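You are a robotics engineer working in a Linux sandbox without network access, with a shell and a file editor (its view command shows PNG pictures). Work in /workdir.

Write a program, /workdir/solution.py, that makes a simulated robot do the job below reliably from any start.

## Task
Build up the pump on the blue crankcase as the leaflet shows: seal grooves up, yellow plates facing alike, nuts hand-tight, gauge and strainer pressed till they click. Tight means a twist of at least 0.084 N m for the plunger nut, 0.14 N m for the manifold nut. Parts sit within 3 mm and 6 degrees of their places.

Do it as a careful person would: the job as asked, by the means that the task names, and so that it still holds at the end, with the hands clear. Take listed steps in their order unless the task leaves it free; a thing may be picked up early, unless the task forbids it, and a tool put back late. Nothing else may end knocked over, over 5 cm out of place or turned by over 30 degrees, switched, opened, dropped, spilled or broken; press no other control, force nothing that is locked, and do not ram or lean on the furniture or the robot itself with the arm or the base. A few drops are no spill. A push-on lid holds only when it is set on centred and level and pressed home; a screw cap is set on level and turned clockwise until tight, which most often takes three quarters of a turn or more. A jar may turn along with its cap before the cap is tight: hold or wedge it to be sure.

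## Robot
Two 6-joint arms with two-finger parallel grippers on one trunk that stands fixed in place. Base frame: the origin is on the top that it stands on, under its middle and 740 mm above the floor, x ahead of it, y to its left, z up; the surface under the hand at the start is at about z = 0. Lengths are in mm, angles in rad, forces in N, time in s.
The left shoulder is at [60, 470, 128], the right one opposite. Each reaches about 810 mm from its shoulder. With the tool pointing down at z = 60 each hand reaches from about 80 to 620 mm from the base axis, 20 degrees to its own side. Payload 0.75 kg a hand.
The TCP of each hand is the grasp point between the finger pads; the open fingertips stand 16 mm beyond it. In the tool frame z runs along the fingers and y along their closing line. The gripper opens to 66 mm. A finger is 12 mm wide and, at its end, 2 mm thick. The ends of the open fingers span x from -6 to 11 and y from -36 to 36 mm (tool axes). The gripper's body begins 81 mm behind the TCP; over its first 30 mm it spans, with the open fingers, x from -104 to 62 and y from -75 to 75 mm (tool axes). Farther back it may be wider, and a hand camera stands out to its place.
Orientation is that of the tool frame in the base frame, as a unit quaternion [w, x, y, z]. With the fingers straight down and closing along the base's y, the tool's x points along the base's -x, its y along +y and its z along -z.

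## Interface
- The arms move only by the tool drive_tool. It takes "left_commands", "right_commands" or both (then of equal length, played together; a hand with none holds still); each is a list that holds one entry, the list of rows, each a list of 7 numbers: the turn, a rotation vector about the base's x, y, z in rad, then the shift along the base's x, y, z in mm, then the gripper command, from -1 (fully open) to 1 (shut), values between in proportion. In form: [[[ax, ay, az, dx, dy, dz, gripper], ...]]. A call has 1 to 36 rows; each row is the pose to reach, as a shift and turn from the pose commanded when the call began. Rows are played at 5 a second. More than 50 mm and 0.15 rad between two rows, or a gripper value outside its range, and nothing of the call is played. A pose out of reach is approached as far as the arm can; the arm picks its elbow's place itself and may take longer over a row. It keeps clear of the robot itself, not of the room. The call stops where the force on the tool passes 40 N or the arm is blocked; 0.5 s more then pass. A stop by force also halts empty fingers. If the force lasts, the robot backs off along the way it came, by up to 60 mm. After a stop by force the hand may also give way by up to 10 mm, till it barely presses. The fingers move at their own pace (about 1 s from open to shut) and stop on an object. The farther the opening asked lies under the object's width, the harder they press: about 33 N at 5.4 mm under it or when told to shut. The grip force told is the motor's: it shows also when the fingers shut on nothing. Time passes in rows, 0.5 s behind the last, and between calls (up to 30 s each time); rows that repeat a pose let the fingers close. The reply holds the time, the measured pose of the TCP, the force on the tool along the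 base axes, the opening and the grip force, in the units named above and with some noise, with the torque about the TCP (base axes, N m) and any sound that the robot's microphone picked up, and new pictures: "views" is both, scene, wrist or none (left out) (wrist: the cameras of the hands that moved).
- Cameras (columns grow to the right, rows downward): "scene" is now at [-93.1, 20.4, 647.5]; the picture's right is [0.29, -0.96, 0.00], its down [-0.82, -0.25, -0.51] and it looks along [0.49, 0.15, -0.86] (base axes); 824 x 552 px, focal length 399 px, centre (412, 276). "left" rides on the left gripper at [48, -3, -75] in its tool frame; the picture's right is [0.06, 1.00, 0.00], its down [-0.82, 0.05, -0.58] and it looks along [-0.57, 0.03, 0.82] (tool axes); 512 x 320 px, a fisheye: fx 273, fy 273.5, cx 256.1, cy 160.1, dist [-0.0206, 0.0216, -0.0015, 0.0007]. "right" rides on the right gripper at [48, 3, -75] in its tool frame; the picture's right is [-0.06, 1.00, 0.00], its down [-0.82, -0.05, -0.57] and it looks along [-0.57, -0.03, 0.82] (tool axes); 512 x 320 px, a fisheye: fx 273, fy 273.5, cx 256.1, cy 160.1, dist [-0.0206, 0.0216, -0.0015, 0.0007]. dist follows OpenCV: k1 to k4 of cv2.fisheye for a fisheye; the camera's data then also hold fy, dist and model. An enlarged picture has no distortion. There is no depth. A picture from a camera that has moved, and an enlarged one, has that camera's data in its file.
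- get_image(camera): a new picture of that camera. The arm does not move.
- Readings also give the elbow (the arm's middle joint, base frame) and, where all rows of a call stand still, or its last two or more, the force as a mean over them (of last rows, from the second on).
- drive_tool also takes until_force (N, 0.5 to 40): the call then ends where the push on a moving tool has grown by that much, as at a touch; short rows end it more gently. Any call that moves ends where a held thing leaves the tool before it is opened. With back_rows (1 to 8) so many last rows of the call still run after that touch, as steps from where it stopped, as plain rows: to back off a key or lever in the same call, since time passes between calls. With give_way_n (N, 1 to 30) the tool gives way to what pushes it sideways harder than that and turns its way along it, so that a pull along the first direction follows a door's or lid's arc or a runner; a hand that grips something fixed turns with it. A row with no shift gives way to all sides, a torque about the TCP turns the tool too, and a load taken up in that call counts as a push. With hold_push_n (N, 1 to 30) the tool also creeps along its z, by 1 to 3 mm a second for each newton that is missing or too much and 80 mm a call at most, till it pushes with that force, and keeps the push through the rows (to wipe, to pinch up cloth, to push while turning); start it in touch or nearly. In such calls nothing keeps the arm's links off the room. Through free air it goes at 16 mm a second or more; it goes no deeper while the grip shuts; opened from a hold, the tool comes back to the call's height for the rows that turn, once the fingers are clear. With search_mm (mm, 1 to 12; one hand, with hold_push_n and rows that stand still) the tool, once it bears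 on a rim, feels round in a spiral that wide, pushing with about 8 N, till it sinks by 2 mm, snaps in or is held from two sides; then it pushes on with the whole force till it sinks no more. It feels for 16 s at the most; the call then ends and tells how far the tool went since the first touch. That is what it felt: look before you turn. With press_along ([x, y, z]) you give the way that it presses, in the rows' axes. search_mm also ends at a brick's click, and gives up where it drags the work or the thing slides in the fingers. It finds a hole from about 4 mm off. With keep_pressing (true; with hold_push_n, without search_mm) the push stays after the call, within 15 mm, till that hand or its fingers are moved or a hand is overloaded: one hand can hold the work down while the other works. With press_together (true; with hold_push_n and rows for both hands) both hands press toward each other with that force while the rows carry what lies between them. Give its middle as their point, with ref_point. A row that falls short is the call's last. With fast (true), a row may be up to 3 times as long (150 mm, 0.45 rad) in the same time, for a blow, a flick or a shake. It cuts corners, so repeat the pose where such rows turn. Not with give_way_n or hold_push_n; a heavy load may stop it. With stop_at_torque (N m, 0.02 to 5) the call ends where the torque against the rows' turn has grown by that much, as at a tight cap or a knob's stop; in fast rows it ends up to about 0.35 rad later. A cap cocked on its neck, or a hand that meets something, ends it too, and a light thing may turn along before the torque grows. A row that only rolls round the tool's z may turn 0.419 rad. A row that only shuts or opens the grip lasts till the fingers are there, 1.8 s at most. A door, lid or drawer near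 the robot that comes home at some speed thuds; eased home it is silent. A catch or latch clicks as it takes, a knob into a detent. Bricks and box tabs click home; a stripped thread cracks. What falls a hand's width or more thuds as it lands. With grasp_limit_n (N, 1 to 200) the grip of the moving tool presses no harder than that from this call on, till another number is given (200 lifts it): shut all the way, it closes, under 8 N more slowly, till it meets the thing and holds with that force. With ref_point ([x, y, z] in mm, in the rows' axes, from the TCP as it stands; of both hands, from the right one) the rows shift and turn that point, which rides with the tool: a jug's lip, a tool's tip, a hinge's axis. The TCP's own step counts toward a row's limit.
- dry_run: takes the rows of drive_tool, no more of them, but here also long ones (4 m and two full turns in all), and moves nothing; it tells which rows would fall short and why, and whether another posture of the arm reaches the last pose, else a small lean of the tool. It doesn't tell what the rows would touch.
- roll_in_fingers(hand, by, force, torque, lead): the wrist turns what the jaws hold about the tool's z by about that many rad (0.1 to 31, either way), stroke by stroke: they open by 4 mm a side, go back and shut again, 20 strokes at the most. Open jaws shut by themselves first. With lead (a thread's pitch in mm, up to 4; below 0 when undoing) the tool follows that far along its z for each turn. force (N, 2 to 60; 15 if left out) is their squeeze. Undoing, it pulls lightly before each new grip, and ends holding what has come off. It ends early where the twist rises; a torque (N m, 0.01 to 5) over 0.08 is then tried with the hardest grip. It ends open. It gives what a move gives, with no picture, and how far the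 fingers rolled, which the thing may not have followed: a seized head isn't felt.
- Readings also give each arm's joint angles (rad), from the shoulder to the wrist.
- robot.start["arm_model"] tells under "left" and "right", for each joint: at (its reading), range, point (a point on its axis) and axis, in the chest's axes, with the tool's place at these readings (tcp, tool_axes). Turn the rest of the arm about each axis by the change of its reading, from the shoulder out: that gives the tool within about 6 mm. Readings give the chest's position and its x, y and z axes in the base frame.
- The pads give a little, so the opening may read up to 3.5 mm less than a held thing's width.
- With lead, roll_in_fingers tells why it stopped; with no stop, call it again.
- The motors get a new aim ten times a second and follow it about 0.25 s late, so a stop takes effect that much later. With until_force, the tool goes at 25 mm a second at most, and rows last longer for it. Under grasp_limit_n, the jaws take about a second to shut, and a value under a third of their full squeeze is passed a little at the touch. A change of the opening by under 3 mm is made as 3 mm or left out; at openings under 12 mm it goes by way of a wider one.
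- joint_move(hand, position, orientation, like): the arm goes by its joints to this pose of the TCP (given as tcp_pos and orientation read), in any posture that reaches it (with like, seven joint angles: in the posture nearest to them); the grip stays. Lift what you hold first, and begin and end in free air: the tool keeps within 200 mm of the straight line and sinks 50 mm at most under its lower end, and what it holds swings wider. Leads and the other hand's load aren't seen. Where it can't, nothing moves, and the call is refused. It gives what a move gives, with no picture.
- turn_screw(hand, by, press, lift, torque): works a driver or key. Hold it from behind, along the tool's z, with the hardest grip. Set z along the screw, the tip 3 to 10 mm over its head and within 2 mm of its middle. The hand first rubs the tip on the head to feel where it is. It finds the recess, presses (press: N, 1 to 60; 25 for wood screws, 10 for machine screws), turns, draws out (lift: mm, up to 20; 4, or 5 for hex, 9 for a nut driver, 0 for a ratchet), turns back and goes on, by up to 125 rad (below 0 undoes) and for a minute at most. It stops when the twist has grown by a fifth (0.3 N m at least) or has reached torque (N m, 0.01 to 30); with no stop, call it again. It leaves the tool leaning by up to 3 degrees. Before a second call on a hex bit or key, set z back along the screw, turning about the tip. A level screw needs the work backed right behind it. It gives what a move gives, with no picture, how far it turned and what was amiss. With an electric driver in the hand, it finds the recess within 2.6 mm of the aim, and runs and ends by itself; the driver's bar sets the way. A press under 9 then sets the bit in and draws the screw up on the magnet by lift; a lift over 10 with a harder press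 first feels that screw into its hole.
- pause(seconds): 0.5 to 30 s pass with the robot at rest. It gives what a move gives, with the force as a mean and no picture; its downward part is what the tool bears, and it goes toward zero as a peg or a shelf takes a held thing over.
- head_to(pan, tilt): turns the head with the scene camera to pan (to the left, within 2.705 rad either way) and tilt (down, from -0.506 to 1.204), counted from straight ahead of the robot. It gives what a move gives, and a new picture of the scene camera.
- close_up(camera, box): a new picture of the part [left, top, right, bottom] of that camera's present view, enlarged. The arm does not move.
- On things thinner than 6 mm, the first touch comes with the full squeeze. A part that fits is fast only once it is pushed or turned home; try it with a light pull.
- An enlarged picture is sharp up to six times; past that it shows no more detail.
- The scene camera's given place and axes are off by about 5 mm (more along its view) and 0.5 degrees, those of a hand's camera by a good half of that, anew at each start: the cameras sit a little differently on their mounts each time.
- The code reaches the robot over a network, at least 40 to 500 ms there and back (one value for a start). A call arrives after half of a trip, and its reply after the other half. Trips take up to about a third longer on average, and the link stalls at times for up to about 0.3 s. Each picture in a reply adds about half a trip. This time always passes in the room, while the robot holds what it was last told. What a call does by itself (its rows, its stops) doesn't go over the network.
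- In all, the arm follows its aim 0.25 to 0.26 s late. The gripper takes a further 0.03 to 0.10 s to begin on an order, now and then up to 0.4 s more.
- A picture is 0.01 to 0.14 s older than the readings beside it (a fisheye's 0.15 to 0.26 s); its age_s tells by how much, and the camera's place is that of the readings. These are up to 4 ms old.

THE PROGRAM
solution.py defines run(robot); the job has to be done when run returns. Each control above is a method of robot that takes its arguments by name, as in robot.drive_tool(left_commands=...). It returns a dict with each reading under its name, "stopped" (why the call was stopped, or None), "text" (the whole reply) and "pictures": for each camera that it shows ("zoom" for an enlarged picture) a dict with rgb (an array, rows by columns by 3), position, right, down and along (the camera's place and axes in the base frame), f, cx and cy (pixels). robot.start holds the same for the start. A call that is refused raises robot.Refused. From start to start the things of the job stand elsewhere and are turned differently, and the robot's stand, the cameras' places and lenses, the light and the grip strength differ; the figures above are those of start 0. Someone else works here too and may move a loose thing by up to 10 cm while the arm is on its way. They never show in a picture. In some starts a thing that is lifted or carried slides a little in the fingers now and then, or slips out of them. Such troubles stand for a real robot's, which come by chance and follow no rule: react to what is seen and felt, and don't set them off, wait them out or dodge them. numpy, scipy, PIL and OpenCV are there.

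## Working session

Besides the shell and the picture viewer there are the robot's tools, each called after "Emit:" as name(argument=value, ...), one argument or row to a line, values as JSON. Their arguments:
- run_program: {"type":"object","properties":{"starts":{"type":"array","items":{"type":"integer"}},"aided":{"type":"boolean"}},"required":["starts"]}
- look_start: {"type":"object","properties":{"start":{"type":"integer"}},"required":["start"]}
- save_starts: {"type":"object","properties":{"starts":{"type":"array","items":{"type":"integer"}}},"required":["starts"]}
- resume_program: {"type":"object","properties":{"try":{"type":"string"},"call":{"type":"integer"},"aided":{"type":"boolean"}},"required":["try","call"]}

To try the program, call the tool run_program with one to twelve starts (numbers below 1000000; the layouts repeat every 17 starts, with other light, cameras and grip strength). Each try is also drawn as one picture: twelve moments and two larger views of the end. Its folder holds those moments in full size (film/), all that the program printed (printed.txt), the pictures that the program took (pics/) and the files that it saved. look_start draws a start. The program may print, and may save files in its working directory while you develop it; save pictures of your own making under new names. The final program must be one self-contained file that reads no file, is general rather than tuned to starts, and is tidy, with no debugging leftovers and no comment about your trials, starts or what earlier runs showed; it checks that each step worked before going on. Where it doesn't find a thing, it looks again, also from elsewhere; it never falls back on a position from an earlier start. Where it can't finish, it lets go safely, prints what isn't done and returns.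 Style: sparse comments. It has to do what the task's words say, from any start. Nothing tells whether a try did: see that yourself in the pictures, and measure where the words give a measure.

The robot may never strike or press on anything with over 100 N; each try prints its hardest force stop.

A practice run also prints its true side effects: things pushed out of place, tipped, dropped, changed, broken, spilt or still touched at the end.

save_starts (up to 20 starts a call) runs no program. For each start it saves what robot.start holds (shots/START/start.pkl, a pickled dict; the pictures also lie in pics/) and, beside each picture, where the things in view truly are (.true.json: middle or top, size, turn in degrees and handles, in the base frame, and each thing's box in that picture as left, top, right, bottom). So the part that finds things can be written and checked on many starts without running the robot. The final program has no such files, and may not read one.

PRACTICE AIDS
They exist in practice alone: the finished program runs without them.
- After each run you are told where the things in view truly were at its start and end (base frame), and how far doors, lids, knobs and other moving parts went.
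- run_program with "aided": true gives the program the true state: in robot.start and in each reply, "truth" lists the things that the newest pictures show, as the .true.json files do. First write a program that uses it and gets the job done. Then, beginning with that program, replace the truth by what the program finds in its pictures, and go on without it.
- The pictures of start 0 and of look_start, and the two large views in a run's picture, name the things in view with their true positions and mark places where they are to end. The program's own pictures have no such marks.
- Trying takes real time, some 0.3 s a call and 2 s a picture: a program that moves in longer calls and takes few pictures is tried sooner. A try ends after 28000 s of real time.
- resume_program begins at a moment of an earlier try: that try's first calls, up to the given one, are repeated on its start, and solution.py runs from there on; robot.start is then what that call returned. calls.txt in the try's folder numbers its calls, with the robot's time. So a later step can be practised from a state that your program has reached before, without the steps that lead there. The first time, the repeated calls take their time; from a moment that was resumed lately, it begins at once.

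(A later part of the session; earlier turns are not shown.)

```bash
cd /workdir; cat dev/p1_core.py dev/p2_parts.py
```

```text
"""Builds the plunger pump on the blue crankcase. Lengths in mm, angles in rad."""
import itertools
import re

import cv2
import numpy as np
from scipy.spatial.transform import Rotation

UP = np.array([0.0, 0.0, 1.0])


class Trouble(Exception):
    """A step did not work."""


# ---------------------------------------------------------------- frames

def vec(*values):
    return np.array(values, float)


def norm(v):
    return float(np.linalg.norm(v))


def unit(v):
    return v / (norm(v) + 1e-18)


def wrap(angle, period=2 * np.pi):
    return (angle + period / 2) % period - period / 2


def rot_x(a):
    return np.array([[1, 0, 0], [0, np.cos(a), -np.sin(a)], [0, np.sin(a), np.cos(a)]])


def rot_y(a):
    return np.array([[np.cos(a), 0, np.sin(a)], [0, 1, 0], [-np.sin(a), 0, np.cos(a)]])


def rot_z(a):
    return np.array([[np.cos(a), -np.sin(a), 0], [np.sin(a), np.cos(a), 0], [0, 0, 1]])


def turn(w):
    return cv2.Rodrigues(np.array(w, float))[0]


def turn_of(R):
    axis, cosine = vec(R[2, 1] - R[1, 2], R[0, 2] - R[2, 0], R[1, 0] - R[0, 1]) / 2, (np.trace(R) - 1) / 2
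    return unit(axis) * np.arctan2(norm(axis), cosine) if cosine > -0.9 else Rotation.from_matrix(R).as_rotvec()


def turn_onto(a, b):
    """The least rotation that takes direction a to direction b."""
    axis = np.cross(a, b)
    return turn(unit(axis) * np.arctan2(norm(axis), a @ b))


def frame(p=(0, 0, 0), R=np.eye(3)):
    T = np.eye(4)
    T[:3, :3], T[:3, 3] = R, p
    return T


def inv(T):
    return frame(-T[:3, :3].T @ T[:3, 3], T[:3, :3].T)


def carry(T, points):
    return np.asarray(points, float) @ T[:3, :3].T + T[:3, 3]


def shifted(T, by):
    return frame(T[:3, 3] + by, T[:3, :3])


def spun(pose, angles):
    return [pose @ frame(R=rot_z(angle)) for angle in angles]


def nudge(x):
    return frame(x[:3], turn(x[3:]))


def nudge_of(T):
    return np.r_[T[:3, 3], turn_of(T[:3, :3])]


def yaw_of(T):
    return float(np.arctan2(T[1, 0], T[0, 0]))


def tilt_of(T):
    return float(np.arccos(np.clip(T[2, 2], -1, 1)))


def facing(yaw, pitch=0.0, roll=0.0):
    """Tool axes with the fingers down and the camera looking along yaw; pitch lowers the camera's side."""
    return rot_z(yaw) @ np.diag([-1.0, 1.0, -1.0]) @ rot_y(-pitch) @ rot_x(roll)


# ---------------------------------------------------------------- shapes

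class Shape:
    """Edges to look for, and the solids that may hide them."""

    def __init__(self):
        self.points, self.tangents = np.zeros((0, 3)), np.zeros((0, 3))
        self.posts, self.blocks, self.domes = [], [], []

    def add(self, points, tangents):
        self.points, self.tangents = np.vstack([self.points, points]), np.vstack([self.tangents, tangents])
        return self

    def ring(self, r, z, at=(0, 0), count=36):
        a = (np.arange(count) + 0.5) * 2 * np.pi / count
        c, s = np.cos(a), np.sin(a)
        return self.add(np.c_[at[0] + r * c, at[1] + r * s, z + 0 * a], np.c_[-s, c, 0 * a])

    def line(self, a, b, gap=4.0):
        a, b = np.array(a, float), np.array(b, float)
        count = max(2, round(norm(b - a) / gap))
        t = (np.arange(count)[:, None] + 0.5) / count
        return self.add(a + (b - a) * t, np.tile(unit(b - a), (count, 1)))

    def outline(self, half_x, half_y, z, corner, gap=4.0):
        for s in (-1, 1):
            self.line((s * half_x, corner - half_y, z), (s * half_x, half_y - corner, z), gap)
            self.line((corner - half_x, s * half_y, z), (half_x - corner, s * half_y, z), gap)
        return self

    def post(self, r, z0, z1, at=(0, 0), sides=0):
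        """An upright cylinder; sides is the number of edge points on each flank."""
        self.posts.append((at[0], at[1], r, z0, z1, sides))
        return self

    def hexagon(self, across, z0, z1):
        """A prism with flats toward +y and -y."""
        corners = [across / np.sqrt(3) * vec(np.cos(a), np.sin(a), 0) for a in np.arange(7) * np.pi / 3]
        for a, b in zip(corners, corners[1:]):
            self.line(a + z0 * UP, b + z0 * UP, across / 9).line(a + z0 * UP, a + (z1 - 0.7) * UP, (z1 - z0) / 5)
            self.line(a + (z1 - 0.35) * UP, b + (z1 - 0.35) * UP, across / 9)
        return self.post(across / 2, z0, z1 - 0.5)

    def dome(self, r, z, rise):
        self.domes.append((r, z, rise))
        return self.post(0.85 * r, z, z + 0.5 * rise).post(0.5 * r, z, z + 0.85 * rise)

    def block(self, low, high):
        self.blocks.append((np.array(low, float), np.array(high, float)))
        return self

    def join(self, other, at=(0, 0, 0), edges=True):
        if edges:
            self.add(other.points + at, other.tangents)
        for x, y, r, z0, z1, sides in other.posts:
            self.post(r, z0 + at[2], z1 + at[2], (x + at[0], y + at[1]), sides * edges)
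        for low, high in other.blocks:
            self.block(low + at, high + at)
        return self

    def squashed(self, scale):
        """Pressed along y to this share of its width, and bulging along x."""
        shape, stretch = Shape(), vec(1.25 - 0.25 * scale, scale, 1)
        shape.posts = [(x, y, r * scale, *rest) for x, y, r, *rest in self.posts]
        return shape.add(self.points * stretch, self.tangents * stretch)

    def clearance(self, points):
        """The least level distance from the points to the posts that stand higher than they are."""
        return min(np.min(np.hypot(points[:, 0] - x, points[:, 1] - y) - r, where=points[:, 2] < z1, initial=np.inf)
                   for x, y, r, _, z1, _ in self.posts)

    def hides(self, points, eye, slack=0.25):
        ray = eye - points + 1e-9
        hidden = np.zeros(len(points), bool)
        a = (ray[:, :2] ** 2).sum(1)
        for x, y, r, z0, z1, _ in self.posts:
            off = points[:, :2] - (x, y)
            b = (off * ray[:, :2]).sum(1)
            d = b * b - a * ((off ** 2).sum(1) - (r - slack) ** 2)
            root = np.sqrt(np.maximum(d, 0))
            t0, t1 = (z0 + slack - points[:, 2]) / ray[:, 2], (z1 - slack - points[:, 2]) / ray[:, 2]
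            enter = np.maximum(np.maximum((-b - root) / a, np.minimum(t0, t1)), 0)
            hidden |= (d > 0) & (np.minimum(np.minimum((root - b) / a, np.maximum(t0, t1)), 1) > enter)
        for low, high in self.blocks:
            t0, t1 = (low + slack - points) / ray, (high - slack - points) / ray
            hidden |= np.minimum(np.maximum(t0, t1).min(1), 1) > np.maximum(np.minimum(t0, t1).max(1), 0)
        return hidden

    def edges(self, eye):
        points, tangents = [self.points], [self.tangents]
        for x, y, r, z0, z1, sides in self.posts:
            away = np.hypot(eye[0] - x, eye[1] - y)
            if sides and away > 1.5 * r:
                for s in (-1, 1):
                    a = np.arctan2(eye[1] - y, eye[0] - x) + s * np.arccos(r / away)
                    z = z0 + (z1 - z0) * (np.arange(sides) + 0.5) / sides
                    points.append(np.c_[x + r * np.cos(a) + 0 * z, y + r * np.sin(a) + 0 * z, z])
                    tangents.append(np.tile(UP, (sides, 1)))
        for r, z, rise in self.domes:
            way = unit((eye - z * UP) / (r, r, rise))
            side = unit(np.cross(way, UP))
            a = np.linspace(0.25, np.pi - 0.25, 14)[:, None]
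            points.append((np.cos(a) * side + np.sin(a) * np.cross(side, way)) * (r, r, rise) + z * UP)
            tangents.append((np.cos(a) * np.cross(side, way) - np.sin(a) * side) * (r, r, rise))
        points, tangents = np.vstack(points), np.vstack(tangents)
        seen = ~self.hides(points, eye)
        return points[seen], tangents[seen]


def solids(shape, pose):
    """For each solid of a shape, the corners of its foot and of its top."""
    circle = np.c_[np.cos(np.arange(16) * np.pi / 8), np.sin(np.arange(16) * np.pi / 8)]
    outlines = [(circle * r + (x, y), z0, z1) for x, y, r, z0, z1, _ in shape.posts]
    outlines += [(np.array([(a[0], b[1]) for a in (low, high) for b in (low, high)]), low[2], high[2])
                 for low, high in shape.blocks]
    return [carry(pose, [(x, y, z) for x, y in outline for z in (z0, z1)]) for outline, z0, z1 in outlines]


# ---------------------------------------------------------------- pictures

def picture_pose(picture):
    u, _, v = np.linalg.svd(np.array([picture["right"], picture["down"], picture["along"]], float).T)
    return frame(picture["position"], u @ v)


def pick_up(image, uv):
    uv = np.atleast_2d(uv).astype(np.float32)
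    flat = uv[None] if uv.ndim == 2 else uv
    out = cv2.remap(image, flat[..., 0], flat[..., 1], cv2.INTER_LINEAR, borderMode=cv2.BORDER_REPLICATE)
    return out[0] if uv.ndim == 2 else out


def direction_field(image, floor=0.02):
    """Per pixel, the doubled edge direction, of length near 1 on a clear edge."""
    gx, gy = cv2.Sobel(image, -1, 1, 0) / 8, cv2.Sobel(image, -1, 0, 1) / 8
    xx, xy, yy = (gx * gx).sum(2), (gx * gy).sum(2), (gy * gy).sum(2)
    scale = xx + yy + floor ** 2
    return (xx - yy) / scale, 2 * xy / scale


class Fit:
    def __init__(self, pose, information, share, count):
        self.pose, self.information, self.share, self.count = pose, information, share, count


class View:
    """An undistorted picture and the pose of its camera."""

    def __init__(self, picture, pose=None, scale=1.0):
        self.rgb = cv2.resize(np.ascontiguousarray(picture["rgb"][..., :3]), None, fx=scale, fy=scale, interpolation=cv2.INTER_AREA)
        self.f, self.centre = scale * picture["f"], scale * vec(picture["cx"], picture["cy"]) - 0.5
        self.pose = picture_pose(picture) if pose is None else pose
        self.image = cv2.GaussianBlur(np.sqrt(self.rgb.astype(np.float32) / 255), (0, 0), 0.7)
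        self.open = np.zeros(self.rgb.shape[:2], np.float32)
        self.open[3:-3, 3:-3] = 1
        self.fields = {}

    @property
    def eye(self):
        return self.pose[:3, 3]

    def pixels(self, local):
        return self.f * local[..., :2] / np.maximum(local[..., 2:], 1e-3) + self.centre

    def project(self, points):
        return self.pixels(carry(inv(self.pose), points))

    def onto(self, uv, z):
        ray = self.pose[:3, :3] @ np.r_[(np.asarray(uv) - self.centre) / self.f, 1]
        return self.eye + ray * (z - self.eye[2]) / ray[2]

    def shows(self, uv):
        return pick_up(self.open, uv) > 0.99

    def cover(self, points, margin=3):
        """Marks the hull of these points as hidden."""
        uv = np.clip(self.project(points), -1e4, 1e4).astype(np.int32)
        hull = cv2.convexHull(uv)
        cv2.fillConvexPoly(self.open, hull, 0)
        cv2.polylines(self.open, [hull], True, 0, 2 * margin)
        self.fields = {}

    def from_above(self, image, low, size, z, cell):
        """The image as it falls on the plane z; rows run along y, columns along x."""
        K = np.array([[self.f, 0, self.centre[0]], [0, self.f, self.centre[1]], [0, 0, 1]])
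        H = K @ inv(self.pose)[:3] @ np.array([[cell, 0, low[0]], [0, cell, low[1]], [0, 0, z], [0, 0, 1]])
        return cv2.warpPerspective(image, H, tuple(int(s) for s in size), flags=cv2.INTER_LINEAR | cv2.WARP_INVERSE_MAP)

    def tints(self, table=None):
        """Per pixel, how much redder, yellower and brighter than the wood it is; table marks where wood is expected."""
        log = np.log(cv2.GaussianBlur(self.image, (0, 0), 0.5) + 0.02)
        tints = np.dstack([log[..., 0] - log[..., 1], log[..., 1] - log[..., 2], log.mean(2)])
        sample = tints[::3, ::3][(self.open if table is None else table)[::3, ::3] > 0]
        warm = sample[(sample[:, 0] > 0.02) & (sample[:, 1] > 0.07) & (sample[:, 2] > -0.8)]
        return self.without_tape(tints - np.median(warm if len(warm) > 50 else tints.reshape(-1, 3), axis=0))

    def without_tape(self, tints):
        """Makes long yellow strips look like wood. What touches them and is redder or greener stays."""
        green = tints[..., 0] < -0.2
        _, labels, boxes, _ = cv2.connectedComponentsWithStats(np.uint8((tints[..., 1] > 0.06) & ~green))
        scale, lengths = self.f / self.eye[2], np.hypot(boxes[:, 2], boxes[:, 3])
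        for label in np.nonzero((lengths > 60 * scale) & (boxes[:, 4] < 22 * scale * lengths))[0]:
            strip = labels == label
            redder = tints[..., 0] > np.median(tints[strip, 0]) + 0.03
            tints[(cv2.dilate(np.uint8(strip), np.ones((3, 3))) > 0) & ~redder & ~green & bool(label)] = 0
        return tints

    def trace(self, shape, pose):
        """The shape's visible edge points, their pixels and the edge normals there."""
        to_camera = inv(self.pose) @ pose
        points, tangents = shape.edges(inv(to_camera)[:3, 3])
        uv = self.pixels(carry(to_camera, points))
        along = self.pixels(carry(to_camera, points + 0.01 * tangents)) - uv
        along /= np.linalg.norm(along, axis=1, keepdims=True) + 1e-12
        return points, uv, np.c_[-along[:, 1], along[:, 0]]

    def search(self, shape, pose, radius, plane=None):
        """Slides the shape by up to radius mm, square to plane or to the view, to where its edges match best."""
        points, uv, normals = self.trace(shape, pose)
        depth = carry(inv(self.pose) @ pose, points)[:, 2].mean()
        shrink = 1.25 ** max(0, round(np.log(self.f / depth / 1.5) / np.log(1.25)))
        size = (np.array(self.rgb.shape[1::-1]) / shrink).astype(int)
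        scale = size / np.array(self.rgb.shape[1::-1])
        r = int(radius * self.f / depth / shrink) + 1
        if shrink not in self.fields:
            small = cv2.GaussianBlur(cv2.resize(self.image, size, interpolation=cv2.INTER_AREA), (0, 0), 0.7)
            clear = cv2.resize(self.open, size, interpolation=cv2.INTER_AREA)
            self.fields[shrink] = [cv2.GaussianBlur(field, (0, 0), 0.8) * clear for field in direction_field(small)]
        fields = [cv2.copyMakeBorder(field, *[2 * r + 2] * 4, cv2.BORDER_CONSTANT) for field in self.fields[shrink]]
        votes = np.zeros((2 * r + 1, 2 * r + 1), np.float32)
        for (u, v), (x, y) in zip(np.round((uv + 0.5) * scale - 0.5).astype(int) + r + 2, normals):
            if 0 <= u < fields[0].shape[1] - 2 * r and 0 <= v < fields[0].shape[0] - 2 * r:
                window = np.s_[v:v + 2 * r + 1, u:u + 2 * r + 1]
                votes += (x * x - y * y) * fields[0][window] + 2 * x * y * fields[1][window]
        row, column = np.unravel_index(votes.argmax(), votes.shape)
        slide = np.r_[(vec(column, row) - r) / scale * depth / self.f, 0]
        slide, sight = self.pose[:3, :3] @ slide, carry(pose, points).mean(0) - self.eye
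        return shifted(pose, slide if plane is None else slide - (sight + slide) * (slide @ plane) / ((sight + slide) @ plane))

    def nearest_edges(self, uv, normals, reach):
        steps = np.arange(-reach - 1, reach + 1.01, 0.5)
        line = uv[:, None] + steps[None, :, None] * normals[:, None]
        across = normals[:, None, ::-1] * (1.5, -1.5)
        profile = sum(pick_up(self.image, line + k * across) for k in (-1, 0, 1)) / 3
        slope, steps = np.linalg.norm(profile[:, 2:] - profile[:, :-2], axis=2), steps[1:-1]
        peak = (slope[:, 1:-1] > slope[:, 2:]) & (slope[:, 1:-1] >= slope[:, :-2])
        merit = peak * np.minimum(slope[:, 1:-1], 0.07) * np.exp(-0.5 * (steps[1:-1] / (0.7 * reach)) ** 2)
        k, i = np.arange(len(uv)), merit.argmax(1) + 1
        a, b, c = slope[k, i - 1], slope[k, i], slope[k, i + 1]
        offset = steps[i] + 0.25 * (a - c) / np.minimum(a - 2 * b + c, -1e-6)
        strength = np.clip((b - 0.012) / 0.03, 0, 1) * (merit.max(1) > 0)
        return np.where(strength > 0, offset, 0), strength

    def fit(self, shape, pose, spread, prior=None, reaches=(8, 5, 3, 2)):
        """Moves the pose till the shape's edges lie on the picture's; spread is the doubt about prior."""
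        prior = pose if prior is None else prior
        stiffness = np.diag(1 / np.array(spread, float) ** 2)
        for reach in reaches:
            points, uv, normals = self.trace(shape, pose)
            keep = self.shows(uv) if len(uv) else []
            if np.sum(keep) < 6:
                return Fit(pose, np.zeros((6, 6)), 0.0, 0)
            points, uv, normals = points[keep], uv[keep], normals[keep]
            offset, strength = self.nearest_edges(uv, normals, reach)
            goal, soft = (uv * normals).sum(1) + offset, max(0.6, reach / 4)
            for step in range(5):
                to_camera = inv(self.pose) @ pose
                local = carry(to_camera, points)
                miss = goal - (self.pixels(local) * normals).sum(1)
                pull = np.c_[normals, -(normals * local[:, :2]).sum(1) / local[:, 2]] * self.f / local[:, 2:]
                pull = pull @ to_camera[:3, :3]
                J = np.c_[pull, np.cross(points, pull)]
                weight = strength / (1 + (miss / (soft * max(1, 3 - step))) ** 2) / (2 * soft) ** 2
                information = J.T @ (J * weight[:, None])
                gradient = J.T @ (weight * miss) + stiffness @ nudge_of(inv(pose) @ prior)
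                pose = pose @ nudge(np.linalg.solve(information + stiffness, gradient))
        matched = strength * (np.abs(miss) < 1.2)
        return Fit(pose, information, float(matched.mean()), float(matched.sum()))

    def best_fit(self, shape, poses, spread):
        fits = [self.fit(shape, pose, spread, reaches=(14, 10, 6, 4, 3, 2)) for pose in poses]
        return max(fits, key=lambda fit: fit.count)

    def locate(self, shape, pose, radius, spread, turns=(0,), enough=0.7, plane=None):
        """Search and fit, from the pose turned (about plane or the view) by each of turns till one fits well."""
        best = None
        for angle in turns:
            axis = unit(pose[:3, 3] - self.eye) if plane is None else plane
            start = frame(pose[:3, 3], turn(angle * axis) @ pose[:3, :3])
            fit = self.fit(shape, self.search(shape, start, radius, plane), spread, reaches=(14, 10, 6, 4, 3, 2))
            best = fit if best is None or fit.count > best.count else best
            if best.share > enough:
                break
        return best


# ---------------------------------------------------------------- the pump

DECK, ROD_TOP, CROWN, STUD_TOP = 82.0, 121.4, 134.0, 146.3
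RODS, STUDS = (-42.0, 0.0, 42.0), (-76.0, 76.0)


def crankcase_shape():
    """The bare crankcase: y along the row of rods, the yellow plate toward -x."""
    shape = Shape().outline(25.7, 89.6, DECK, 6).outline(50, 115, 8, 4, gap=6)
    shape.block((-25.5, -89, 0), (25.5, 89, DECK - 1.2)).block((-45, -80, 0), (45, 80, 60))
    shape.block((-10, -115, 27), (10, 0, 52)).block((-50, -115, 0), (50, 115, 8))
    for x in (-38, 38):
        shape.post(7, 8, 14, (x, -103)).post(7, 8, 14, (x, 103))
    for y in RODS:
        shape.ring(12.5, DECK, (0, y), 24).ring(3, ROD_TOP, (0, y), 10).post(3.9, DECK - 2, ROD_TOP - 2, (0, y), 8)
    for y in STUDS:
        shape.ring(3, STUD_TOP, (0, y), 10).post(3.85, DECK, STUD_TOP - 3, (0, y), 12)
    return shape


def manifold_shape():
    """Lying along y as it sits on the pump: the red port toward -y."""
    shape = Shape().block((-19, -62, 0), (19, 62, 52)).block((-11.4, -76, 0), (11.4, 76, 52))
    shape.block((-22, -50, 28), (22, 50, 44))
    a = (np.arange(14) + 0.5) * np.pi / 14
    for s in (-1, 1):
        shape.ring(12.4, 52, (0, 21 * s), 28).ring(5.05, 52, (0, 21 * s), 16).ring(6.4, 52, (0, 21 * s), 16)
        shape.ring(4.4, 52, (0, 76 * s), 16).post(11.4, 0, 52, (0, 76 * s)).line((19.05 * s, -52, 52), (19.05 * s, 52, 52))
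        shape.add(np.c_[11.4 * np.cos(a), s * (76 + 11.4 * np.sin(a)), 52 + 0 * a], np.c_[-np.sin(a), s * np.cos(a), 0 * a])
        for x in (-11.4, 11.4):
            shape.line((x, 65 * s, 52), (x, 76 * s, 52), 3)
    return shape


def turned(rings, *posts):
    shape = Shape()
    for r, z in rings:
        shape.ring(r, z, count=int(np.clip(3 * r, 12, 36)))
    for r, z0, z1, sides in posts:
        shape.post(r, z0, z1, sides=sides)
    return shape


def dome_nut(across, height, r, rise):
    return Shape().hexagon(across, 0, height).ring(r, height).dome(r, height, rise)


class Kind:
    """A sort of part. It is gripped across width at the height hold, with the force squeeze, by a hand that may lean."""

    def __init__(self, name, colour, shape, width, height, hold, squeeze, lean=0.4, flats=0):
        self.name, self.colour, self.shape, self.width, self.height = name, colour, shape, width, height
        self.hold, self.squeeze, self.lean, self.flats = hold, squeeze, lean, flats
        self.size = max(height, 2 * np.abs(shape.points[:, :2]).max())
        self.end_for_end = frame(height * UP, rot_x(np.pi))
        self.hull = np.vstack([*solids(shape, np.eye(4)), shape.points[::3] * (1, 1, 0)])


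OIL_SEAL = Kind("oil seal", "black", turned([(12, 8.54), (9.42, 9), (5.34, 9), (7.84, 8.3), (12, 0.6), (4.1, 0)], (12, 0, 8.4, 4)),
                24, 9, 6.2, 10)
PLUNGER = Kind("ceramic plunger", "white", turned([(8, 29), (7.2, 30), (4.23, 30), (8, 0.45), (4.23, 0)], (8, 0, 29, 10)),
               16, 30, 19, 20)
PLUNGER_NUT = Kind("plunger nut", "brass", dome_nut(13, 9.3, 6.2, 3.2), 13, 12.6, 5.5, 27, lean=0, flats=6)
HOUSING = Kind("seal housing", "brass",
               turned([(14, 11.25), (13.32, 12), (8.35, 12), (14, 6.85), (14, 4), (14, 0.15), (8.35, 0)], (14, 0, 11.2, 4)),
               28, 12, 6.5, 20)
WATER_SEAL = Kind("water seal", "green",
                  turned([(12, 8.7), (11.38, 9.3), (8.9, 9.25), (8.09, 9.25), (11.9, 0.7), (8.09, 0)], (12, 0, 8.4, 4)),
                  24, 9.3, 5.8, 3.2)
MANIFOLD = Kind("pump manifold", "steel", manifold_shape(), 40, 52, 34, 200, flats=2)
CAP_NUT = Kind("manifold nut", "steel", dome_nut(19, 13.8, 8.9, 5.5), 19, 19.3, 6.5, 27, lean=0, flats=6)
GAUGE = Kind("gauge", "white", turned([(20, 44.5), (17.5, 45), (1.75, 43.5), (19, 26.4)], (19, 26.4, 42, 8), (20, 41, 44.4, 0),
                                      (4.9, 0, 26, 0)), 39, 45, 35, 30, lean=0.8)
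STRAINER = Kind("strainer", "blue", turned([(10.7, 12), (10.5, 33.5), (7.5, 33.5), (4.9, 0.8), (4.9, 5.4)],
                                           (11, 12.6, 33, 10), (4.9, 0, 12.4, 6)), 22, 33.5, 23, 30, lean=0.8)
KINDS = (OIL_SEAL, PLUNGER, PLUNGER_NUT, HOUSING, WATER_SEAL, MANIFOLD, CAP_NUT, GAUGE, STRAINER)
PLUGS = (GAUGE, STRAINER)
GROOVES = {OIL_SEAL: (6, 10), WATER_SEAL: (8.6, 10.2)}   # the radii between which a seal's face shows its groove
LYING = rot_y(np.pi / 2) @ rot_z(np.pi)


class Part:
    """A loose part; the origin of its pose is the middle of its foot. It may stand in for another in a plan."""

    def __init__(self, kind, pose, merit=1.0, instead=None):
        self.kind, self.pose, self.merit, self.instead = kind, pose, merit, instead
        self.failed, self.reversals = [], 0

    @property
    def middle(self):
        return carry(self.pose, UP * self.kind.height / 2)

    @property
    def posture(self):
        """1 upright, 0 on its side, -1 upside down."""
        return round(self.pose[2, 2])

    def level_pose(self):
        """The pose made exactly upright or, for a part on its side, exactly level with its x up."""
        if self.posture:
            R = turn_onto(self.pose[:3, 2], self.posture * UP) @ self.pose[:3, :3]
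        else:
            R = rot_z(np.arctan2(self.pose[1, 2], self.pose[0, 2])) @ LYING
        return frame(self.middle, R) @ frame(-UP * self.kind.height / 2)


class Seat:
    """A part's place on the pump: its foot at the height z, with the fingers above floor.

    On the way down the foot meets its rod or hole at the height entry, and is surely on once it is bite lower.
    Fingertips that stand span apart press on its top."""

    def __init__(self, kind, y, z, floor, entry, bite, span=0.0):
        self.kind, self.y, self.z, self.floor, self.entry, self.bite, self.span = kind, y, z, floor, entry, bite, span
        self.pose, self.way = frame((0, y, z)), entry - z


SEATS = (*(Seat(OIL_SEAL, y, DECK - 9, DECK, ROD_TOP, 6, 19) for y in RODS),
         *(Seat(PLUNGER, y, DECK + 1, DECK, ROD_TOP, 6, 11) for y in RODS),
         *(Seat(PLUNGER_NUT, y, DECK + 31, DECK + 31, ROD_TOP, 0.5) for y in RODS),
         *(Seat(HOUSING, y, DECK, DECK, 123, 17, 20) for y in RODS),
         *(Seat(WATER_SEAL, y, DECK + 12, DECK + 12, 124, 7, 19) for y in RODS),
         Seat(MANIFOLD, 0, DECK, DECK, STUD_TOP, 8, 26),
         *(Seat(CAP_NUT, y, CROWN, CROWN, STUD_TOP, 3.5) for y in STUDS),
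         Seat(STRAINER, 21, CROWN - 12, CROWN, CROWN, 3.5, 16),
         Seat(GAUGE, -21, CROWN - 13, CROWN, CROWN, 3.5, 26))


def unlike_wood(tints):
    red, yellow, bright = np.moveaxis(tints, -1, 0)
    return (np.abs(red) > 0.045) | (np.abs(yellow) > 0.075) | (bright < -0.42)


def blueness(image):
    return image[..., 2] - np.maximum(image[..., 0], image[..., 1] - 0.02)
```

```bash
cd /workdir; cat dev/p3_arm.py dev/p4_bench.py
```

```text
# ---------------------------------------------------------------- arms

UPPER_ARM, ELBOW_OFFSET, FOREARM, HAND = 305.85, 0.19596, 300.0, 199.8
JOINT_LOW = vec(-3.0, -1.75, 0.5, -2.6, 0.25, -2.93)
JOINT_HIGH = vec(3.0, 1.17, 3.0, 2.6, 2.12, 2.93)
JOINT_STIFFNESS = vec(50, 135, 170, 65, 80, 17) * 1000   # N mm / rad
JOINT_STICTION = vec(5.5, 9.5, 6, 1.9, 2.3, 5) / 1000    # how far a joint trails its aim
JOINT_JITTER = vec(2.2, 2.5, 2.5, 1.2, 1.5, 2) / 1000    # the scatter that moving a joint adds
TIP = 16.0
WIDEST = 66.0
SHORT, SLIPPED, FIRM = "out of reach", "left the tool", "tight"   # why a move ends
# One finger's cross-sections from tip to root: z, x from, x to, y from, y to (y outward from its pad).
FINGER = ((16.2, -1.5, 8.5, 0, 2.5), (-17, -13.5, 15.5, 3, 17), (-31, -18, 19, 4, 22), (-48, -25, 29, 6, 27), (-67, -25, 29, 6, 27))


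def grip_for(width):
    return np.clip(1 - 2 * width / WIDEST, -1, 1)


def finger_corners(width, side, sections):
    return np.array([(x, side * (width / 2 + y), z) for z, x0, x1, y0, y1 in sections for x in (x0, x1) for y in (y0, y1)])


def box_points(low, high, gap=6):
    axes = [np.linspace(a, b, int(np.ceil((b - a) / gap)) + 1) for a, b in zip(low, high)]
    grid = np.stack(np.meshgrid(*axes), -1).reshape(-1, 3)
    return grid[((grid == low) | (grid == high)).any(1)]


def finger_points(width, gap=4):
    points = []
    for z in np.arange(TIP, -67, -gap):
        x0, x1, y0, y1 = (np.interp(-z, [-s[0] for s in FINGER], [s[k] for s in FINGER]) for k in (1, 2, 3, 4))
        points += [(x, side * (width / 2 + y), z) for side in (-1, 1) for x in np.linspace(x0, x1, 5) for y in (y0, y1)]
    return np.array(points)


# The rail, the body, the camera, the bracket opposite it, and the wrist.
HAND_POINTS = np.vstack([
    box_points((-16, -75, -95), (21, 75, -67)), box_points((-32, -40, -110), (32, 40, -67), 9),
    box_points((30, -12, -100), (63, 12, -70)), box_points((-104, -26, -135), (-32, 26, -83), 9),
    box_points((-40, -40, -230), (40, 40, -110), 20)])
# What the robot keeps away from the foot of its arm.
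HAND_BODY = np.vstack([box_points((-30, -75, -95), (30, 75, -67), 30), box_points((-10, -30, -60), (10, 30, TIP), 40)])


def finger_edges(width):
    shape = Shape()
    for side in (-1, 1):
        def at(x, y, z):
            return x, side * (width / 2 + y), z
        shape.line(at(8.7, 2.93, 14.57), at(12.46, 11.01, -4), 1.0)
        shape.line(at(7.8, -0.08, 16.18), at(-0.6, -0.1, 16.18), 0.7)
        shape.line(at(-1.6, -0.05, 15.4), at(-8.63, 1.92, -4), 1.0)
    return shape


class Arm:
    """One arm: its kinematics, their calibration by the hand camera, and moves that allow for stiction."""

    def __init__(self, link, name):
        self.link, self.name = link, name
        self.sign = -1 if name == "left" else 1
        self.shoulder = vec(60, -470 * self.sign, 128)
        s = -self.sign
        axes = np.array([[0.0594 * s, 0.9982, 0.0009 * s], [-0.8168, 0.0491 * s, -0.5748], [-0.5738, 0.0334 * s, 0.8183]])
        self.mount = picture_pose(dict(position=(47.55, -2.82 * s, -74.97), right=axes[0], down=axes[1], along=axes[2]))
        self.lens = link.robot.start["pictures"][name]
        # Joint zeros, joint flex, camera mount (shift, turn), shoulder place.
        self.errors = np.zeros(19)
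        self.doubt = np.diag(np.r_[[0.025] * 6, [0.003] * 2, [0.006] * 2, [2.5] * 3, [0.005] * 3, 6, 6, 3] ** 2)
        self.grip = -1.0
        self.read()
        self.aim = self.q.copy()

    # Kinematics as the readings have them.

    def forward(self, q):
        swing = rot_z(self.sign * q[0])
        forearm = swing @ rot_y(q[1] + q[2])
        R = forearm @ rot_z(self.sign * q[3]) @ rot_y(q[4]) @ rot_z(self.sign * q[5])
        wrist = self.shoulder + swing @ rot_y(q[1] + ELBOW_OFFSET)[:, 2] * UPPER_ARM + forearm[:, 2] * FOREARM
        return frame(wrist + R[:, 2] * HAND, R)

    def inverse(self, T):
        """Joint angles for a pose; out of reach, those of the stretched arm."""
        w = T[:3, 3] - T[:3, 2] * HAND - self.shoulder
        bend = np.arccos(np.clip((w @ w - UPPER_ARM ** 2 - FOREARM ** 2) / (2 * UPPER_ARM * FOREARM), -1, 1))
        lean = np.arctan2(np.hypot(w[0], w[1]), w[2])
        lean -= np.arctan2(FOREARM * np.sin(bend), UPPER_ARM + FOREARM * np.cos(bend))
        swing = np.arctan2(w[1], w[0])
        M = (rot_z(swing) @ rot_y(lean + bend)).T @ T[:3, :3]
        return vec(self.sign * swing, lean - ELBOW_OFFSET, bend + ELBOW_OFFSET, self.sign * np.arctan2(M[1, 2], M[0, 2]),
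                   np.arccos(np.clip(M[2, 2], -1, 1)), self.sign * np.arctan2(M[2, 1], -M[2, 0]))

    def jacobian(self, q):
        T = self.forward(q)
        moved = [self.forward(q + 1e-5 * e) for e in np.eye(6)]
        return np.array([np.r_[M[:3, 3] - T[:3, 3], turn_of(M[:3, :3] @ T[:3, :3].T)] for M in moved]).T / 1e-5

    # Kinematics with the errors found so far.

    def slip(self, q, errors):
        forearm = rot_y(q[1] + q[2])
        wrist = forearm @ rot_z(self.sign * q[3])
        moment = np.cross((wrist @ rot_y(q[4]))[:, 2], -0.9 * UP)
        elbow = moment[1] + 4.7 * np.sin(q[1] + q[2])
        load = vec(elbow + 8.2 * np.sin(q[1] + ELBOW_OFFSET), elbow, self.sign * moment @ forearm[:, 2], moment @ wrist[:, 1])
        return errors[:6] + np.r_[0, errors[6:10] * load, 0]

    def tool(self, q=None, errors=None):
        q, errors = self.q if q is None else q, self.errors if errors is None else errors
        return shifted(self.forward(q + self.slip(q, errors)), errors[16:])

    def camera(self, q=None, errors=None):
        errors = self.errors if errors is None else errors
        return self.tool(q, errors) @ shifted(self.mount, errors[10:13]) @ frame(R=turn(errors[13:16]))

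    def joints(self, T):
        q = self.inverse(shifted(T, -self.errors[16:]))
        return q - self.slip(q - self.slip(q, self.errors), self.errors)

    def margin(self, T):
        """How far the pose is from the arm's limits, in rad; 100 mm from its own foot count as one."""
        q = self.joints(T)
        body = carry(self.forward(q), HAND_BODY)
        from_foot = np.maximum(np.linalg.norm(body[:, :2] - self.shoulder[:2], axis=1) - 108, body[:, 2] - 170)
        return min((q - JOINT_LOW).min(), (JOINT_HIGH - q).min(), from_foot.min() / 100)

    def reaches(self, T, spare=0.0):
        return self.margin(T) > spare

    def learn(self, predict, seen, information, floor):
        """Kalman update from a thing's pose in the camera; predict gives that pose for a set of errors."""
        noise = np.linalg.inv(information + 1e-4 * np.eye(6)) + np.diag(np.array(floor, float) ** 2)
        errors = self.errors
        for _ in range(2):
            miss = nudge_of(inv(seen) @ predict(errors))
            H = np.array([nudge_of(inv(seen) @ predict(errors + 1e-5 * e)) - miss for e in np.eye(19)]).T / 1e-5
            gain = self.doubt @ H.T @ np.linalg.inv(H @ self.doubt @ H.T + noise)
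            errors = self.errors + gain @ (H @ (errors - self.errors) - miss)
        self.errors, self.doubt = errors, self.doubt - gain @ H @ self.doubt

    # Readings.

    def reading(self, what):
        return self.link.reply[f"{self.name}_{what}"]

    def read(self):
        """Joint angles, refined by the finer reading of the tool's pose."""
        q = np.delete(np.array(self.reading("joint angles"), float), 2)
        w, x, y, z = self.reading("orientation")
        T, weight = self.forward(q), vec(10, 10, 10, 1000, 1000, 1000)
        miss = np.r_[self.reading("tcp_pos") - T[:3, 3], turn_of(Rotation.from_quat([x, y, z, w]).as_matrix() @ T[:3, :3].T)]
        A = np.vstack([self.jacobian(q) * weight[:, None], 1000 * np.eye(6)])
        self.q = q + np.linalg.lstsq(A, np.r_[miss * weight, np.zeros(6)], rcond=None)[0]
        self.width = float(self.reading("gripper_width"))

    def look(self, point, radius):
        """An enlarged hand picture that holds the ball of this radius round the point, at up to 5 pixels to the mm."""
        x, y, z = carry(inv(self.camera()), point)
        off_axis = np.arctan2(np.hypot(x, y), z)
        u, v = vec(self.lens["cx"], self.lens["cy"]) + self.lens["f"] * off_axis * unit(vec(x, y))
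        rows, columns = self.lens["rgb"].shape[:2]
        half = np.clip(self.lens["f"] * np.arctan2(radius, norm((x, y, z))) + max(0, -v), 42, 215)
        u, v = np.clip(u, half, columns - half), np.clip(v, 4, rows - 4)
        box = [int(u - half), int(v - 4), int(u + half), int(v + 4)]
        picture = self.link.ask("close_up", camera=self.name, box=box)["pictures"]["zoom"]
        q = self.inverse(picture_pose(picture) @ inv(self.mount))
        view = View(picture, self.camera(q), min(1, 5 * norm((x, y, z)) / picture["f"]))
        view.q, view.tool = q, self.tool(q)
        return view

    def learn_mount(self, view):
        """Learns where the camera sits from the empty fingers in its picture."""
        sight, spread = unit(carry(view.tool, TIP * UP) - view.eye), (3, 3, 3, 0.004, 0.004, 0.004)
        fits = [view.locate(finger_edges(self.width), shifted(view.tool, far * sight), 11, spread) for far in (0, -4, 4, -8, 8)]
        fit = max(fits, key=lambda fit: fit.count)
        if fit.share > 0.85:
            self.learn(lambda errors: inv(self.camera(view.q, errors)) @ self.tool(view.q, errors),
                       inv(view.pose) @ fit.pose, fit.information, (0.3, 0.3, 0.3, 0.01, 0.01, 0.01))

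    def mask_fingers(self, view, width=None):
        for side in (-1, 1):
            for k in range(3):
                corners = finger_corners(self.width if width is None else width, side, FINGER[k:k + 2])
                view.cover(carry(view.tool, corners), margin=int(3 + view.f / 150))

    # Motion.

    def play(self, aims, grips=None, **options):
        """Plays joint aims as rows of drive_tool. Returns why it was stopped, if it was."""
        grips, shortfalls = [self.grip] * len(aims) if grips is None else grips, 0
        while aims and shortfalls < 8:
            start, rows = self.forward(self.aim), []
            for aim, grip in zip(aims[:36], grips):
                T = self.forward(aim)
                w = turn_of(T[:3, :3] @ start[:3, :3].T)
                rows.append([*map(float, w), *map(float, T[:3, 3] - start[:3, 3]), float(grip)])
                if norm(w) > 2.8:
                    break
            self.link.call("drive_tool", **{f"{self.name}_commands": [rows]}, views="none", **options)
            short = re.search(SHORT + r".*?row (\d+)", self.link.reply.get("text", ""))
            played = int(np.clip(int(short[1]), 1, len(rows))) if short else len(rows)
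            self.aim, self.grip = aims[played - 1], grips[played - 1]
            aims, grips = aims[played:], grips[played:]
            if self.link.reply.get("stopped"):
                self.aim = self.q.copy()
                return self.link.reply["stopped"]
            if short:
                self.aim, shortfalls = self.q.copy(), shortfalls + 1
                bridge = self.spaced(aims[:1])[:-1]
                aims, grips = bridge + aims, [self.grip] * len(bridge) + grips
        return SHORT if shortfalls else None

    def bearing(self, point):
        return float(np.arctan2(point[1] - self.shoulder[1], point[0] - self.shoulder[0]))

    def leant(self, T, spare=0.05):
        """The pose, with the hand leant toward the shoulder as far as it takes to reach it; else None."""
        axis = rot_z(self.bearing(T[:3, 3]))[:, 1]
        for lean in np.arange(0, 1.2, 0.06):
            for sign in (-1, 1):
                pose = frame(T[:3, 3], turn(sign * lean * axis) @ T[:3, :3])
                if self.reaches(pose, spare):
                    return pose
        return None

    def path(self, start, goal, pace):
        """Joint angles along an arc round the shoulder; the wrist rolls the way its joint allows."""
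        first, last = self.joints(start), self.joints(goal)
        ways = [self.bearing(T[:3, 3]) for T in (start, goal)]
        a, b = (frame(R=rot_z(-way)) @ shifted(T, -self.shoulder) for way, T in zip(ways, (start, goal)))
        swing = turn_of(turn_onto(a[:3, 2], b[:3, 2]))
        count = max(norm(goal[:3, 3] - start[:3, 3]) / pace, np.abs(last - first).max() / 0.1, 1)
        count = int(np.ceil(1.3 * count + 1 if pace > 10 else count))
        shares = np.arange(1, count + 1) / count
        path = []
        for t in shares - (pace > 10) * 0.6 * np.sin(2 * np.pi * shares) / (2 * np.pi):
            T = frame(a[:3, 3] + t * (b[:3, 3] - a[:3, 3]), turn(t * swing) @ a[:3, :3])
            T = frame(self.shoulder, rot_z(ways[0] + t * (ways[1] - ways[0]))) @ T
            leant = self.leant(T, 0.0) if self.joints(T)[2] < JOINT_LOW[2] else None
            q = self.joints(T if leant is None else leant)
            path.append(np.r_[q[:5], first[5] + t * (last[5] - first[5])])
        return path

    def spaced(self, aims):
        """Adds rows in between wherever two aims lie too far apart for one row."""
        out, last = [], self.aim
        for aim in aims:
            for count in itertools.count(int(np.abs(aim - last).max() / 0.2) + 1):
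                rows = np.linspace(last, aim, count + 1)
                steps = [nudge_of(inv(self.forward(a)) @ self.forward(b)) for a, b in zip(rows, rows[1:])]
                if all(norm(step[:3]) < 46 and norm(step[3:]) < 0.138 for step in steps):
                    break
            out, last = out + list(rows[1:]), aim
        return out

    def move(self, *goals, pace=32.0, rest=0, free=True):
        """Moves through poses. With free, nothing should be touched."""
        path, start = [], self.tool()
        for goal in goals:
            path += self.path(start, goal, pace)
            start = goal
        self.follow(path, rest, free)

    def follow(self, path, rest, free, width=None):
        """Leads each joint along the path by as much as it lags. With width, the fingers first open to that."""
        aims, way, before, last = [], np.zeros(6), self.q.copy(), self.q.copy()
        for q, ahead in zip(path, path[2:] + path[-1:] * 2):
            moving = np.abs(ahead - last) > 0.0015
            way, last = np.where(moving, np.sign(ahead - last), way), np.where(moving, q, last)
            aims.append(q + way * JOINT_STICTION)
        aims = [self.aim] * (width is not None) + self.spaced(aims) + aims[-1:] * rest
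        stopped = self.play(aims, None if width is None else [grip_for(width)] * len(aims))
        if stopped and stopped != SHORT and free:
            raise Trouble(f"the {self.name} arm was {stopped}")
        if stopped and free and norm(self.miss(self.tool(path[-1]), 0 * UP)[:3]) > 20:
            raise Trouble(f"the {self.name} arm falls short")
        if free and not stopped:
            self.learn_lag(before, way, np.abs(path[-1] - before) > 0.03)

    def learn_lag(self, before, way, slid=False):
        """Puts each joint's aim where its lag shows it to be: the true aim can't be read."""
        slid = slid | ((self.q - before) * way > 0.0012)
        error = self.q + way * JOINT_STICTION - self.aim
        trailing = self.aim + np.where(np.abs(error) > 0.006, 0.85, 0.4) * error
        stuck = np.clip(self.aim, self.q - 0.75 * JOINT_STICTION, self.q + 0.75 * JOINT_STICTION)
        self.aim = np.where(slid, trailing, stuck)

    def miss(self, goal, point):
        """The shift of a point of the tool, and the turn, that are left to the goal."""
        T = self.tool()
        return np.r_[carry(goal, point) - carry(T, point), turn_of(goal[:3, :3] @ T[:3, :3].T)]

    def lever(self, point):
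        J = self.jacobian(self.q)
        J[:3] += np.cross(J[3:].T, self.tool()[:3, :3] @ point).T
        return J

    def inch(self, goal, point, leeway, free=True):
        """A small step toward the goal, by those joints that make it with the least jitter."""
        leeway = leeway * (1, 1, 0.8, 0.6, 0.6, 0.6)
        J, miss = self.lever(point) / leeway[:, None], self.miss(goal, point) / leeway
        best, least = None, np.inf
        for chosen in list(itertools.product((0, 1), repeat=6))[1:]:
            step = np.linalg.lstsq(J * chosen, miss, rcond=None)[0] * chosen
            cost = norm(J @ step - miss) ** 2 + norm(J * chosen * JOINT_JITTER) ** 2
            if cost < least:
                best, least = step, cost
        before, way = self.q.copy(), np.sign(best)
        stopped = self.play(self.spaced([self.q + best + way * JOINT_STICTION]) + [self.q + best + way * JOINT_STICTION])
        if free and not stopped:
            self.learn_lag(before, way)
        return stopped

    def settle(self, goal, point, leeway, tries=8):
        """Inches till a point of the tool is within the leeway: level, in height, in tilt and in yaw."""
        leeway = np.repeat(leeway, (2, 1, 2, 1))
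        for k in range(tries + 1):
            miss = self.miss(goal, point) / leeway
            if max(norm(miss[:2]), abs(miss[2]), norm(miss[3:5]), abs(miss[5])) < 1 + 0.12 * max(0, k - 2):
                say("    settled", k, miss * leeway * (1, 1, 1, 1e3, 1e3, 1e3))  #DBG
                return True
            if k == tries or self.inch(goal, point, leeway):
                say("    NOT settled", k, miss * leeway * (1, 1, 1, 1e3, 1e3, 1e3))  #DBG
                return False

    def lower(self, goal, point, leeway):
        """Inches down, pushing with a few newtons at most. Returns the height left to go."""
        leeway, stalled = np.repeat(leeway, (2, 1, 2, 1)), 0
        left = -self.miss(goal, point)[2]
        while left > 0.8 and stalled < 3:
            step = min(left, 3) + 2.5 * stalled
            if self.inch(shifted(goal, (left - step) * UP), point, leeway, free=False):
                stalled = 3
            before, left = left, -self.miss(goal, point)[2]
            stalled = stalled + 1 if before - left < 0.5 else 0
            say("    lower", self.miss(goal, point)[:3], self.reading("wrist_force"))  #DBG
        return left

    def strain(self, force, point):
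        """How far the aims must lead the joints for a point of the tool to push down with this force."""
        torque = self.lever(point)[2] * -force
        return torque / JOINT_STIFFNESS + np.clip(torque / JOINT_STIFFNESS, -0.5 * JOINT_STICTION, 0.5 * JOINT_STICTION)

    def press(self, force, point):
        """Pushes down with about this force, then rests."""
        lead = self.strain(force, point)
        count = int(force / 2.5) + 1
        self.play([self.q + lead * k / count for k in range(1, count + 1)] + [self.q + lead] * 3)
        say("    press", force, self.reading("wrist_force"), self.tool()[:3, 3], self.link.clicks)  #DBG
        self.play(self.spaced([self.q.copy()]))

    def jaws(self, width, rows=1, **options):
        """Works the fingers, with the arm at rest where it is."""
        aims = self.spaced([self.q.copy()]) + [self.q.copy()] * rows
        self.play(aims, [self.grip] * (len(aims) - rows) + [grip_for(width)] * rows, **options)


class Link:
    """The robot, its latest readings, the clicks that it has heard, and its two arms."""

    def __init__(self, robot):
        self.robot, self.reply, self.clicks = robot, robot.start, 0
        self.arms = [Arm(self, "left"), Arm(self, "right")]

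    def ask(self, control, **arguments):
        try:
            reply = getattr(self.robot, control)(**arguments)
        except self.robot.Refused as refusal:
            raise Trouble(f"{control} was refused: {refusal}") from refusal
        self.clicks += any(sound in reply.get("text", "") for sound in ("click", "snap"))
        return reply

    def call(self, control, **arguments):
        self.reply = self.ask(control, **arguments)
        for arm in self.arms:
            arm.read()


# ---------------------------------------------------------------- the bench

def robot_shape():
    shape = Shape().post(56, 0, 66)
    for x in (0, -20, -40, -60, -80):
        shape.post(32, 0, 400, (x, 0))
    for y in (-470, 470):
        shape.post(112, 0, 24, (60, y)).post(72, 0, 170, (60, y)).block((-150, y - 55, 0), (0, y + 55, 80))
    return shape


class Relief:
    """The height of what stands on each cell of the table."""
    LOW, SIZE, CELL, LAYER, CEILING = vec(-160, -800), (470, 800), 2.0, 4.0, 244.0

    def __init__(self, heights):
        self.heights, self.distances = heights, {}

    @classmethod
    def cells(cls, points):
        return np.round((points[..., :2] - cls.LOW) / cls.CELL).astype(np.int32)

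    def plus(self, things):
        """With these shapes, each at its pose, standing on it too."""
        heights = self.heights.copy()
        for corners in sorted((c for shape, pose in things for c in solids(shape, pose)), key=lambda c: c[:, 2].max()):
            cv2.fillConvexPoly(heights, cv2.convexHull(self.cells(corners)), float(corners[:, 2].max()))
        return Relief(np.maximum(heights, self.heights))

    def clearance(self, points):
        """The least level distance from these points to anything that stands higher than they are."""
        if points[:, 2].min() < 0:
            return -100.0
        columns, rows = np.clip(self.cells(points), 0, np.array(self.SIZE) - 1).T
        layers = np.clip(points[:, 2] / self.LAYER, 0, self.CEILING / self.LAYER).astype(int)
        least = np.inf
        for layer in np.unique(layers):
            if layer not in self.distances:
                free = (self.heights <= layer * self.LAYER).astype(np.uint8)
                level = cv2.distanceTransform(free, cv2.DIST_L2, 5) - cv2.distanceTransform(1 - free, cv2.DIST_L2, 3)
                self.distances[layer] = np.clip(level * self.CELL - 1, -100, 100).astype(np.int8)
            chosen = layers == layer
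            least = min(least, self.distances[layer][rows[chosen], columns[chosen]].min())
        return float(least)

    def room(self, arm, T, width, headroom=0.0, load=None, floor=0.0):
        """The clearance of the hand, the forearm and the load at this pose; the fingers may come down to floor."""
        fingers = finger_points(width) if load is None else np.vstack([finger_points(width), load])
        q = arm.joints(T)
        back = -rot_z(arm.sign * q[0]) @ rot_y(q[1] + q[2])[:, 2]
        forearm = carry(T, (0, 0, -HAND)) + np.arange(0, 150, 15)[:, None] * back - 35 * UP
        fingers = np.maximum(carry(T, fingers) - headroom * UP, (-np.inf, -np.inf, floor + self.LAYER if floor else 0))
        return self.clearance(np.vstack([fingers, np.vstack([carry(T, HAND_POINTS) - 6 * UP, forearm]) - headroom * UP]))


def lean_back(heights, first):
    """From this column on, what hides a long stretch of the table is a leaflet, and leans back."""
    depth = np.zeros_like(heights)
    for column in range(first, heights.shape[1]):
        depth[:, column] = (depth[:, column - 1] + Relief.CELL) * (heights[:, column] > 0)
    stretch = depth.copy()
    for column in range(heights.shape[1] - 2, first - 1, -1):
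        stretch[:, column] = np.maximum(depth[:, column], stretch[:, column + 1] * (depth[:, column] > 0))
    return np.where(stretch > 120, np.minimum(heights, 4 + 1.8 * depth), heights)


def plate_first(view, pose):
    """The crankcase's pose, turned round if the side that should bear the yellow plate is plain blue."""
    plate = carry(pose, [(-42, y, z) for y in range(-18, 19, 3) for z in (34, 38, 42)])
    yellow = pick_up(view.tints(), view.project(plate))[:, 1]
    return pose @ frame(R=rot_z(np.pi)) if np.mean(yellow > 0.05) < 0.1 and np.mean(yellow < -0.3) > 0.2 else pose


class Bench:
    """What the head camera knows of the table, in a frame in which the crankcase stands level at z = 0."""

    def __init__(self, link):
        self.link = link
        self.correction = np.eye(4)
        self.wide = self.pump = None

    def overview(self):
        picture = self.link.ask("get_image", camera="scene")["pictures"]["scene"]
        self.wide = View(picture, self.correction @ picture_pose(picture))
        return self.wide

    def zoom(self, point, scale):
        """An enlarged head picture round the point, with about this many pixels to the mm."""
        size = vec(*self.wide.rgb.shape[1::-1])
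        half = size / 2 * np.clip(self.wide.f / (scale * norm(point - self.wide.eye)), 1 / 6, 1)
        middle = np.clip(self.wide.project(point), half, size - half)
        box = [int(v) for v in np.r_[middle - half, middle + half]]
        picture = self.link.ask("close_up", camera="scene", box=box)["pictures"]["zoom"]
        return View(picture, self.correction @ picture_pose(picture))

    def find_crankcase(self):
        for pan in (0.12, 0.6, -0.4):
            self.link.call("head_to", pan=pan, tilt=1.0)
            view, shape = self.overview(), crankcase_shape()
            blue = view.from_above(blueness(view.image), (100, -500), (110, 250), 40, 4) > 0.02
            blue = cv2.blur(blue.astype(np.float32), (12, 40))
            row, column = np.unravel_index(blue.argmax(), blue.shape)
            guess = vec(130 + 4 * column, -500 + 4 * row, 0)
            view, spread = self.zoom(guess + 60 * UP, 2.2), (8, 8, 5, 0.007, 0.007, 0.1)
            for yaws in (np.arange(-0.2, 0.21, 0.1), np.arange(-1.6, 1.6, 0.08)):
                fits = [view.fit(shape, view.search(shape, frame(guess, rot_z(yaw)), 60), spread, reaches=(12, 8, 5, 3, 2))
                        for yaw in yaws]
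                best = max(fits, key=lambda fit: fit.count)
                if best.share > 0.55:
                    return self.level(view, plate_first(view, best.pose))
        raise Trouble("the crankcase was not found")

    def level(self, view, pose):
        self.correction = frame(view.eye, turn_onto(pose[:3, 2], UP)) @ frame(-view.eye)
        self.correction = shifted(self.correction, -UP * (self.correction @ pose)[2, 3])
        self.pump = self.correction @ pose
        self.overview()

    def map_strangers(self, things):
        """A relief of all but these things and their shadows: each cell as high as the head camera's outlines allow."""
        view = self.overview()
        table = np.zeros_like(view.open)
        corners = carry(self.pump, [(x, y, 0) for x in (-220, 200) for y in (-280, 280)])
        cv2.fillConvexPoly(table, cv2.convexHull(view.project(corners).astype(np.int32)), 1)
        taken = np.uint8(unlike_wood(view.tints(table)))
        _, labels, boxes, _ = cv2.connectedComponentsWithStats(1 - cv2.morphologyEx(taken, cv2.MORPH_CLOSE, np.ones((3, 3))))
        taken = ((labels == 0) | (boxes[labels, 4] < 60)).astype(np.uint8)
        for shape, pose in things:
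            for corners in solids(shape, pose):
                view.cover(corners, margin=2)
        taken *= view.open > 0
        standing, heights = 1, 0
        for z in np.arange(0, Relief.CEILING - 4, 4.0):
            standing = standing & view.from_above(taken, Relief.LOW, Relief.SIZE, z, Relief.CELL)
            heights = heights + np.float32(4) * standing
        known = cv2.dilate(Relief(0 * heights).plus(things).heights, cv2.getStructuringElement(cv2.MORPH_ELLIPSE, (11, 11)))
        return Relief(lean_back(heights, Relief.cells(self.pump[:3, 3])[0] + 50) * (known == 0))
```

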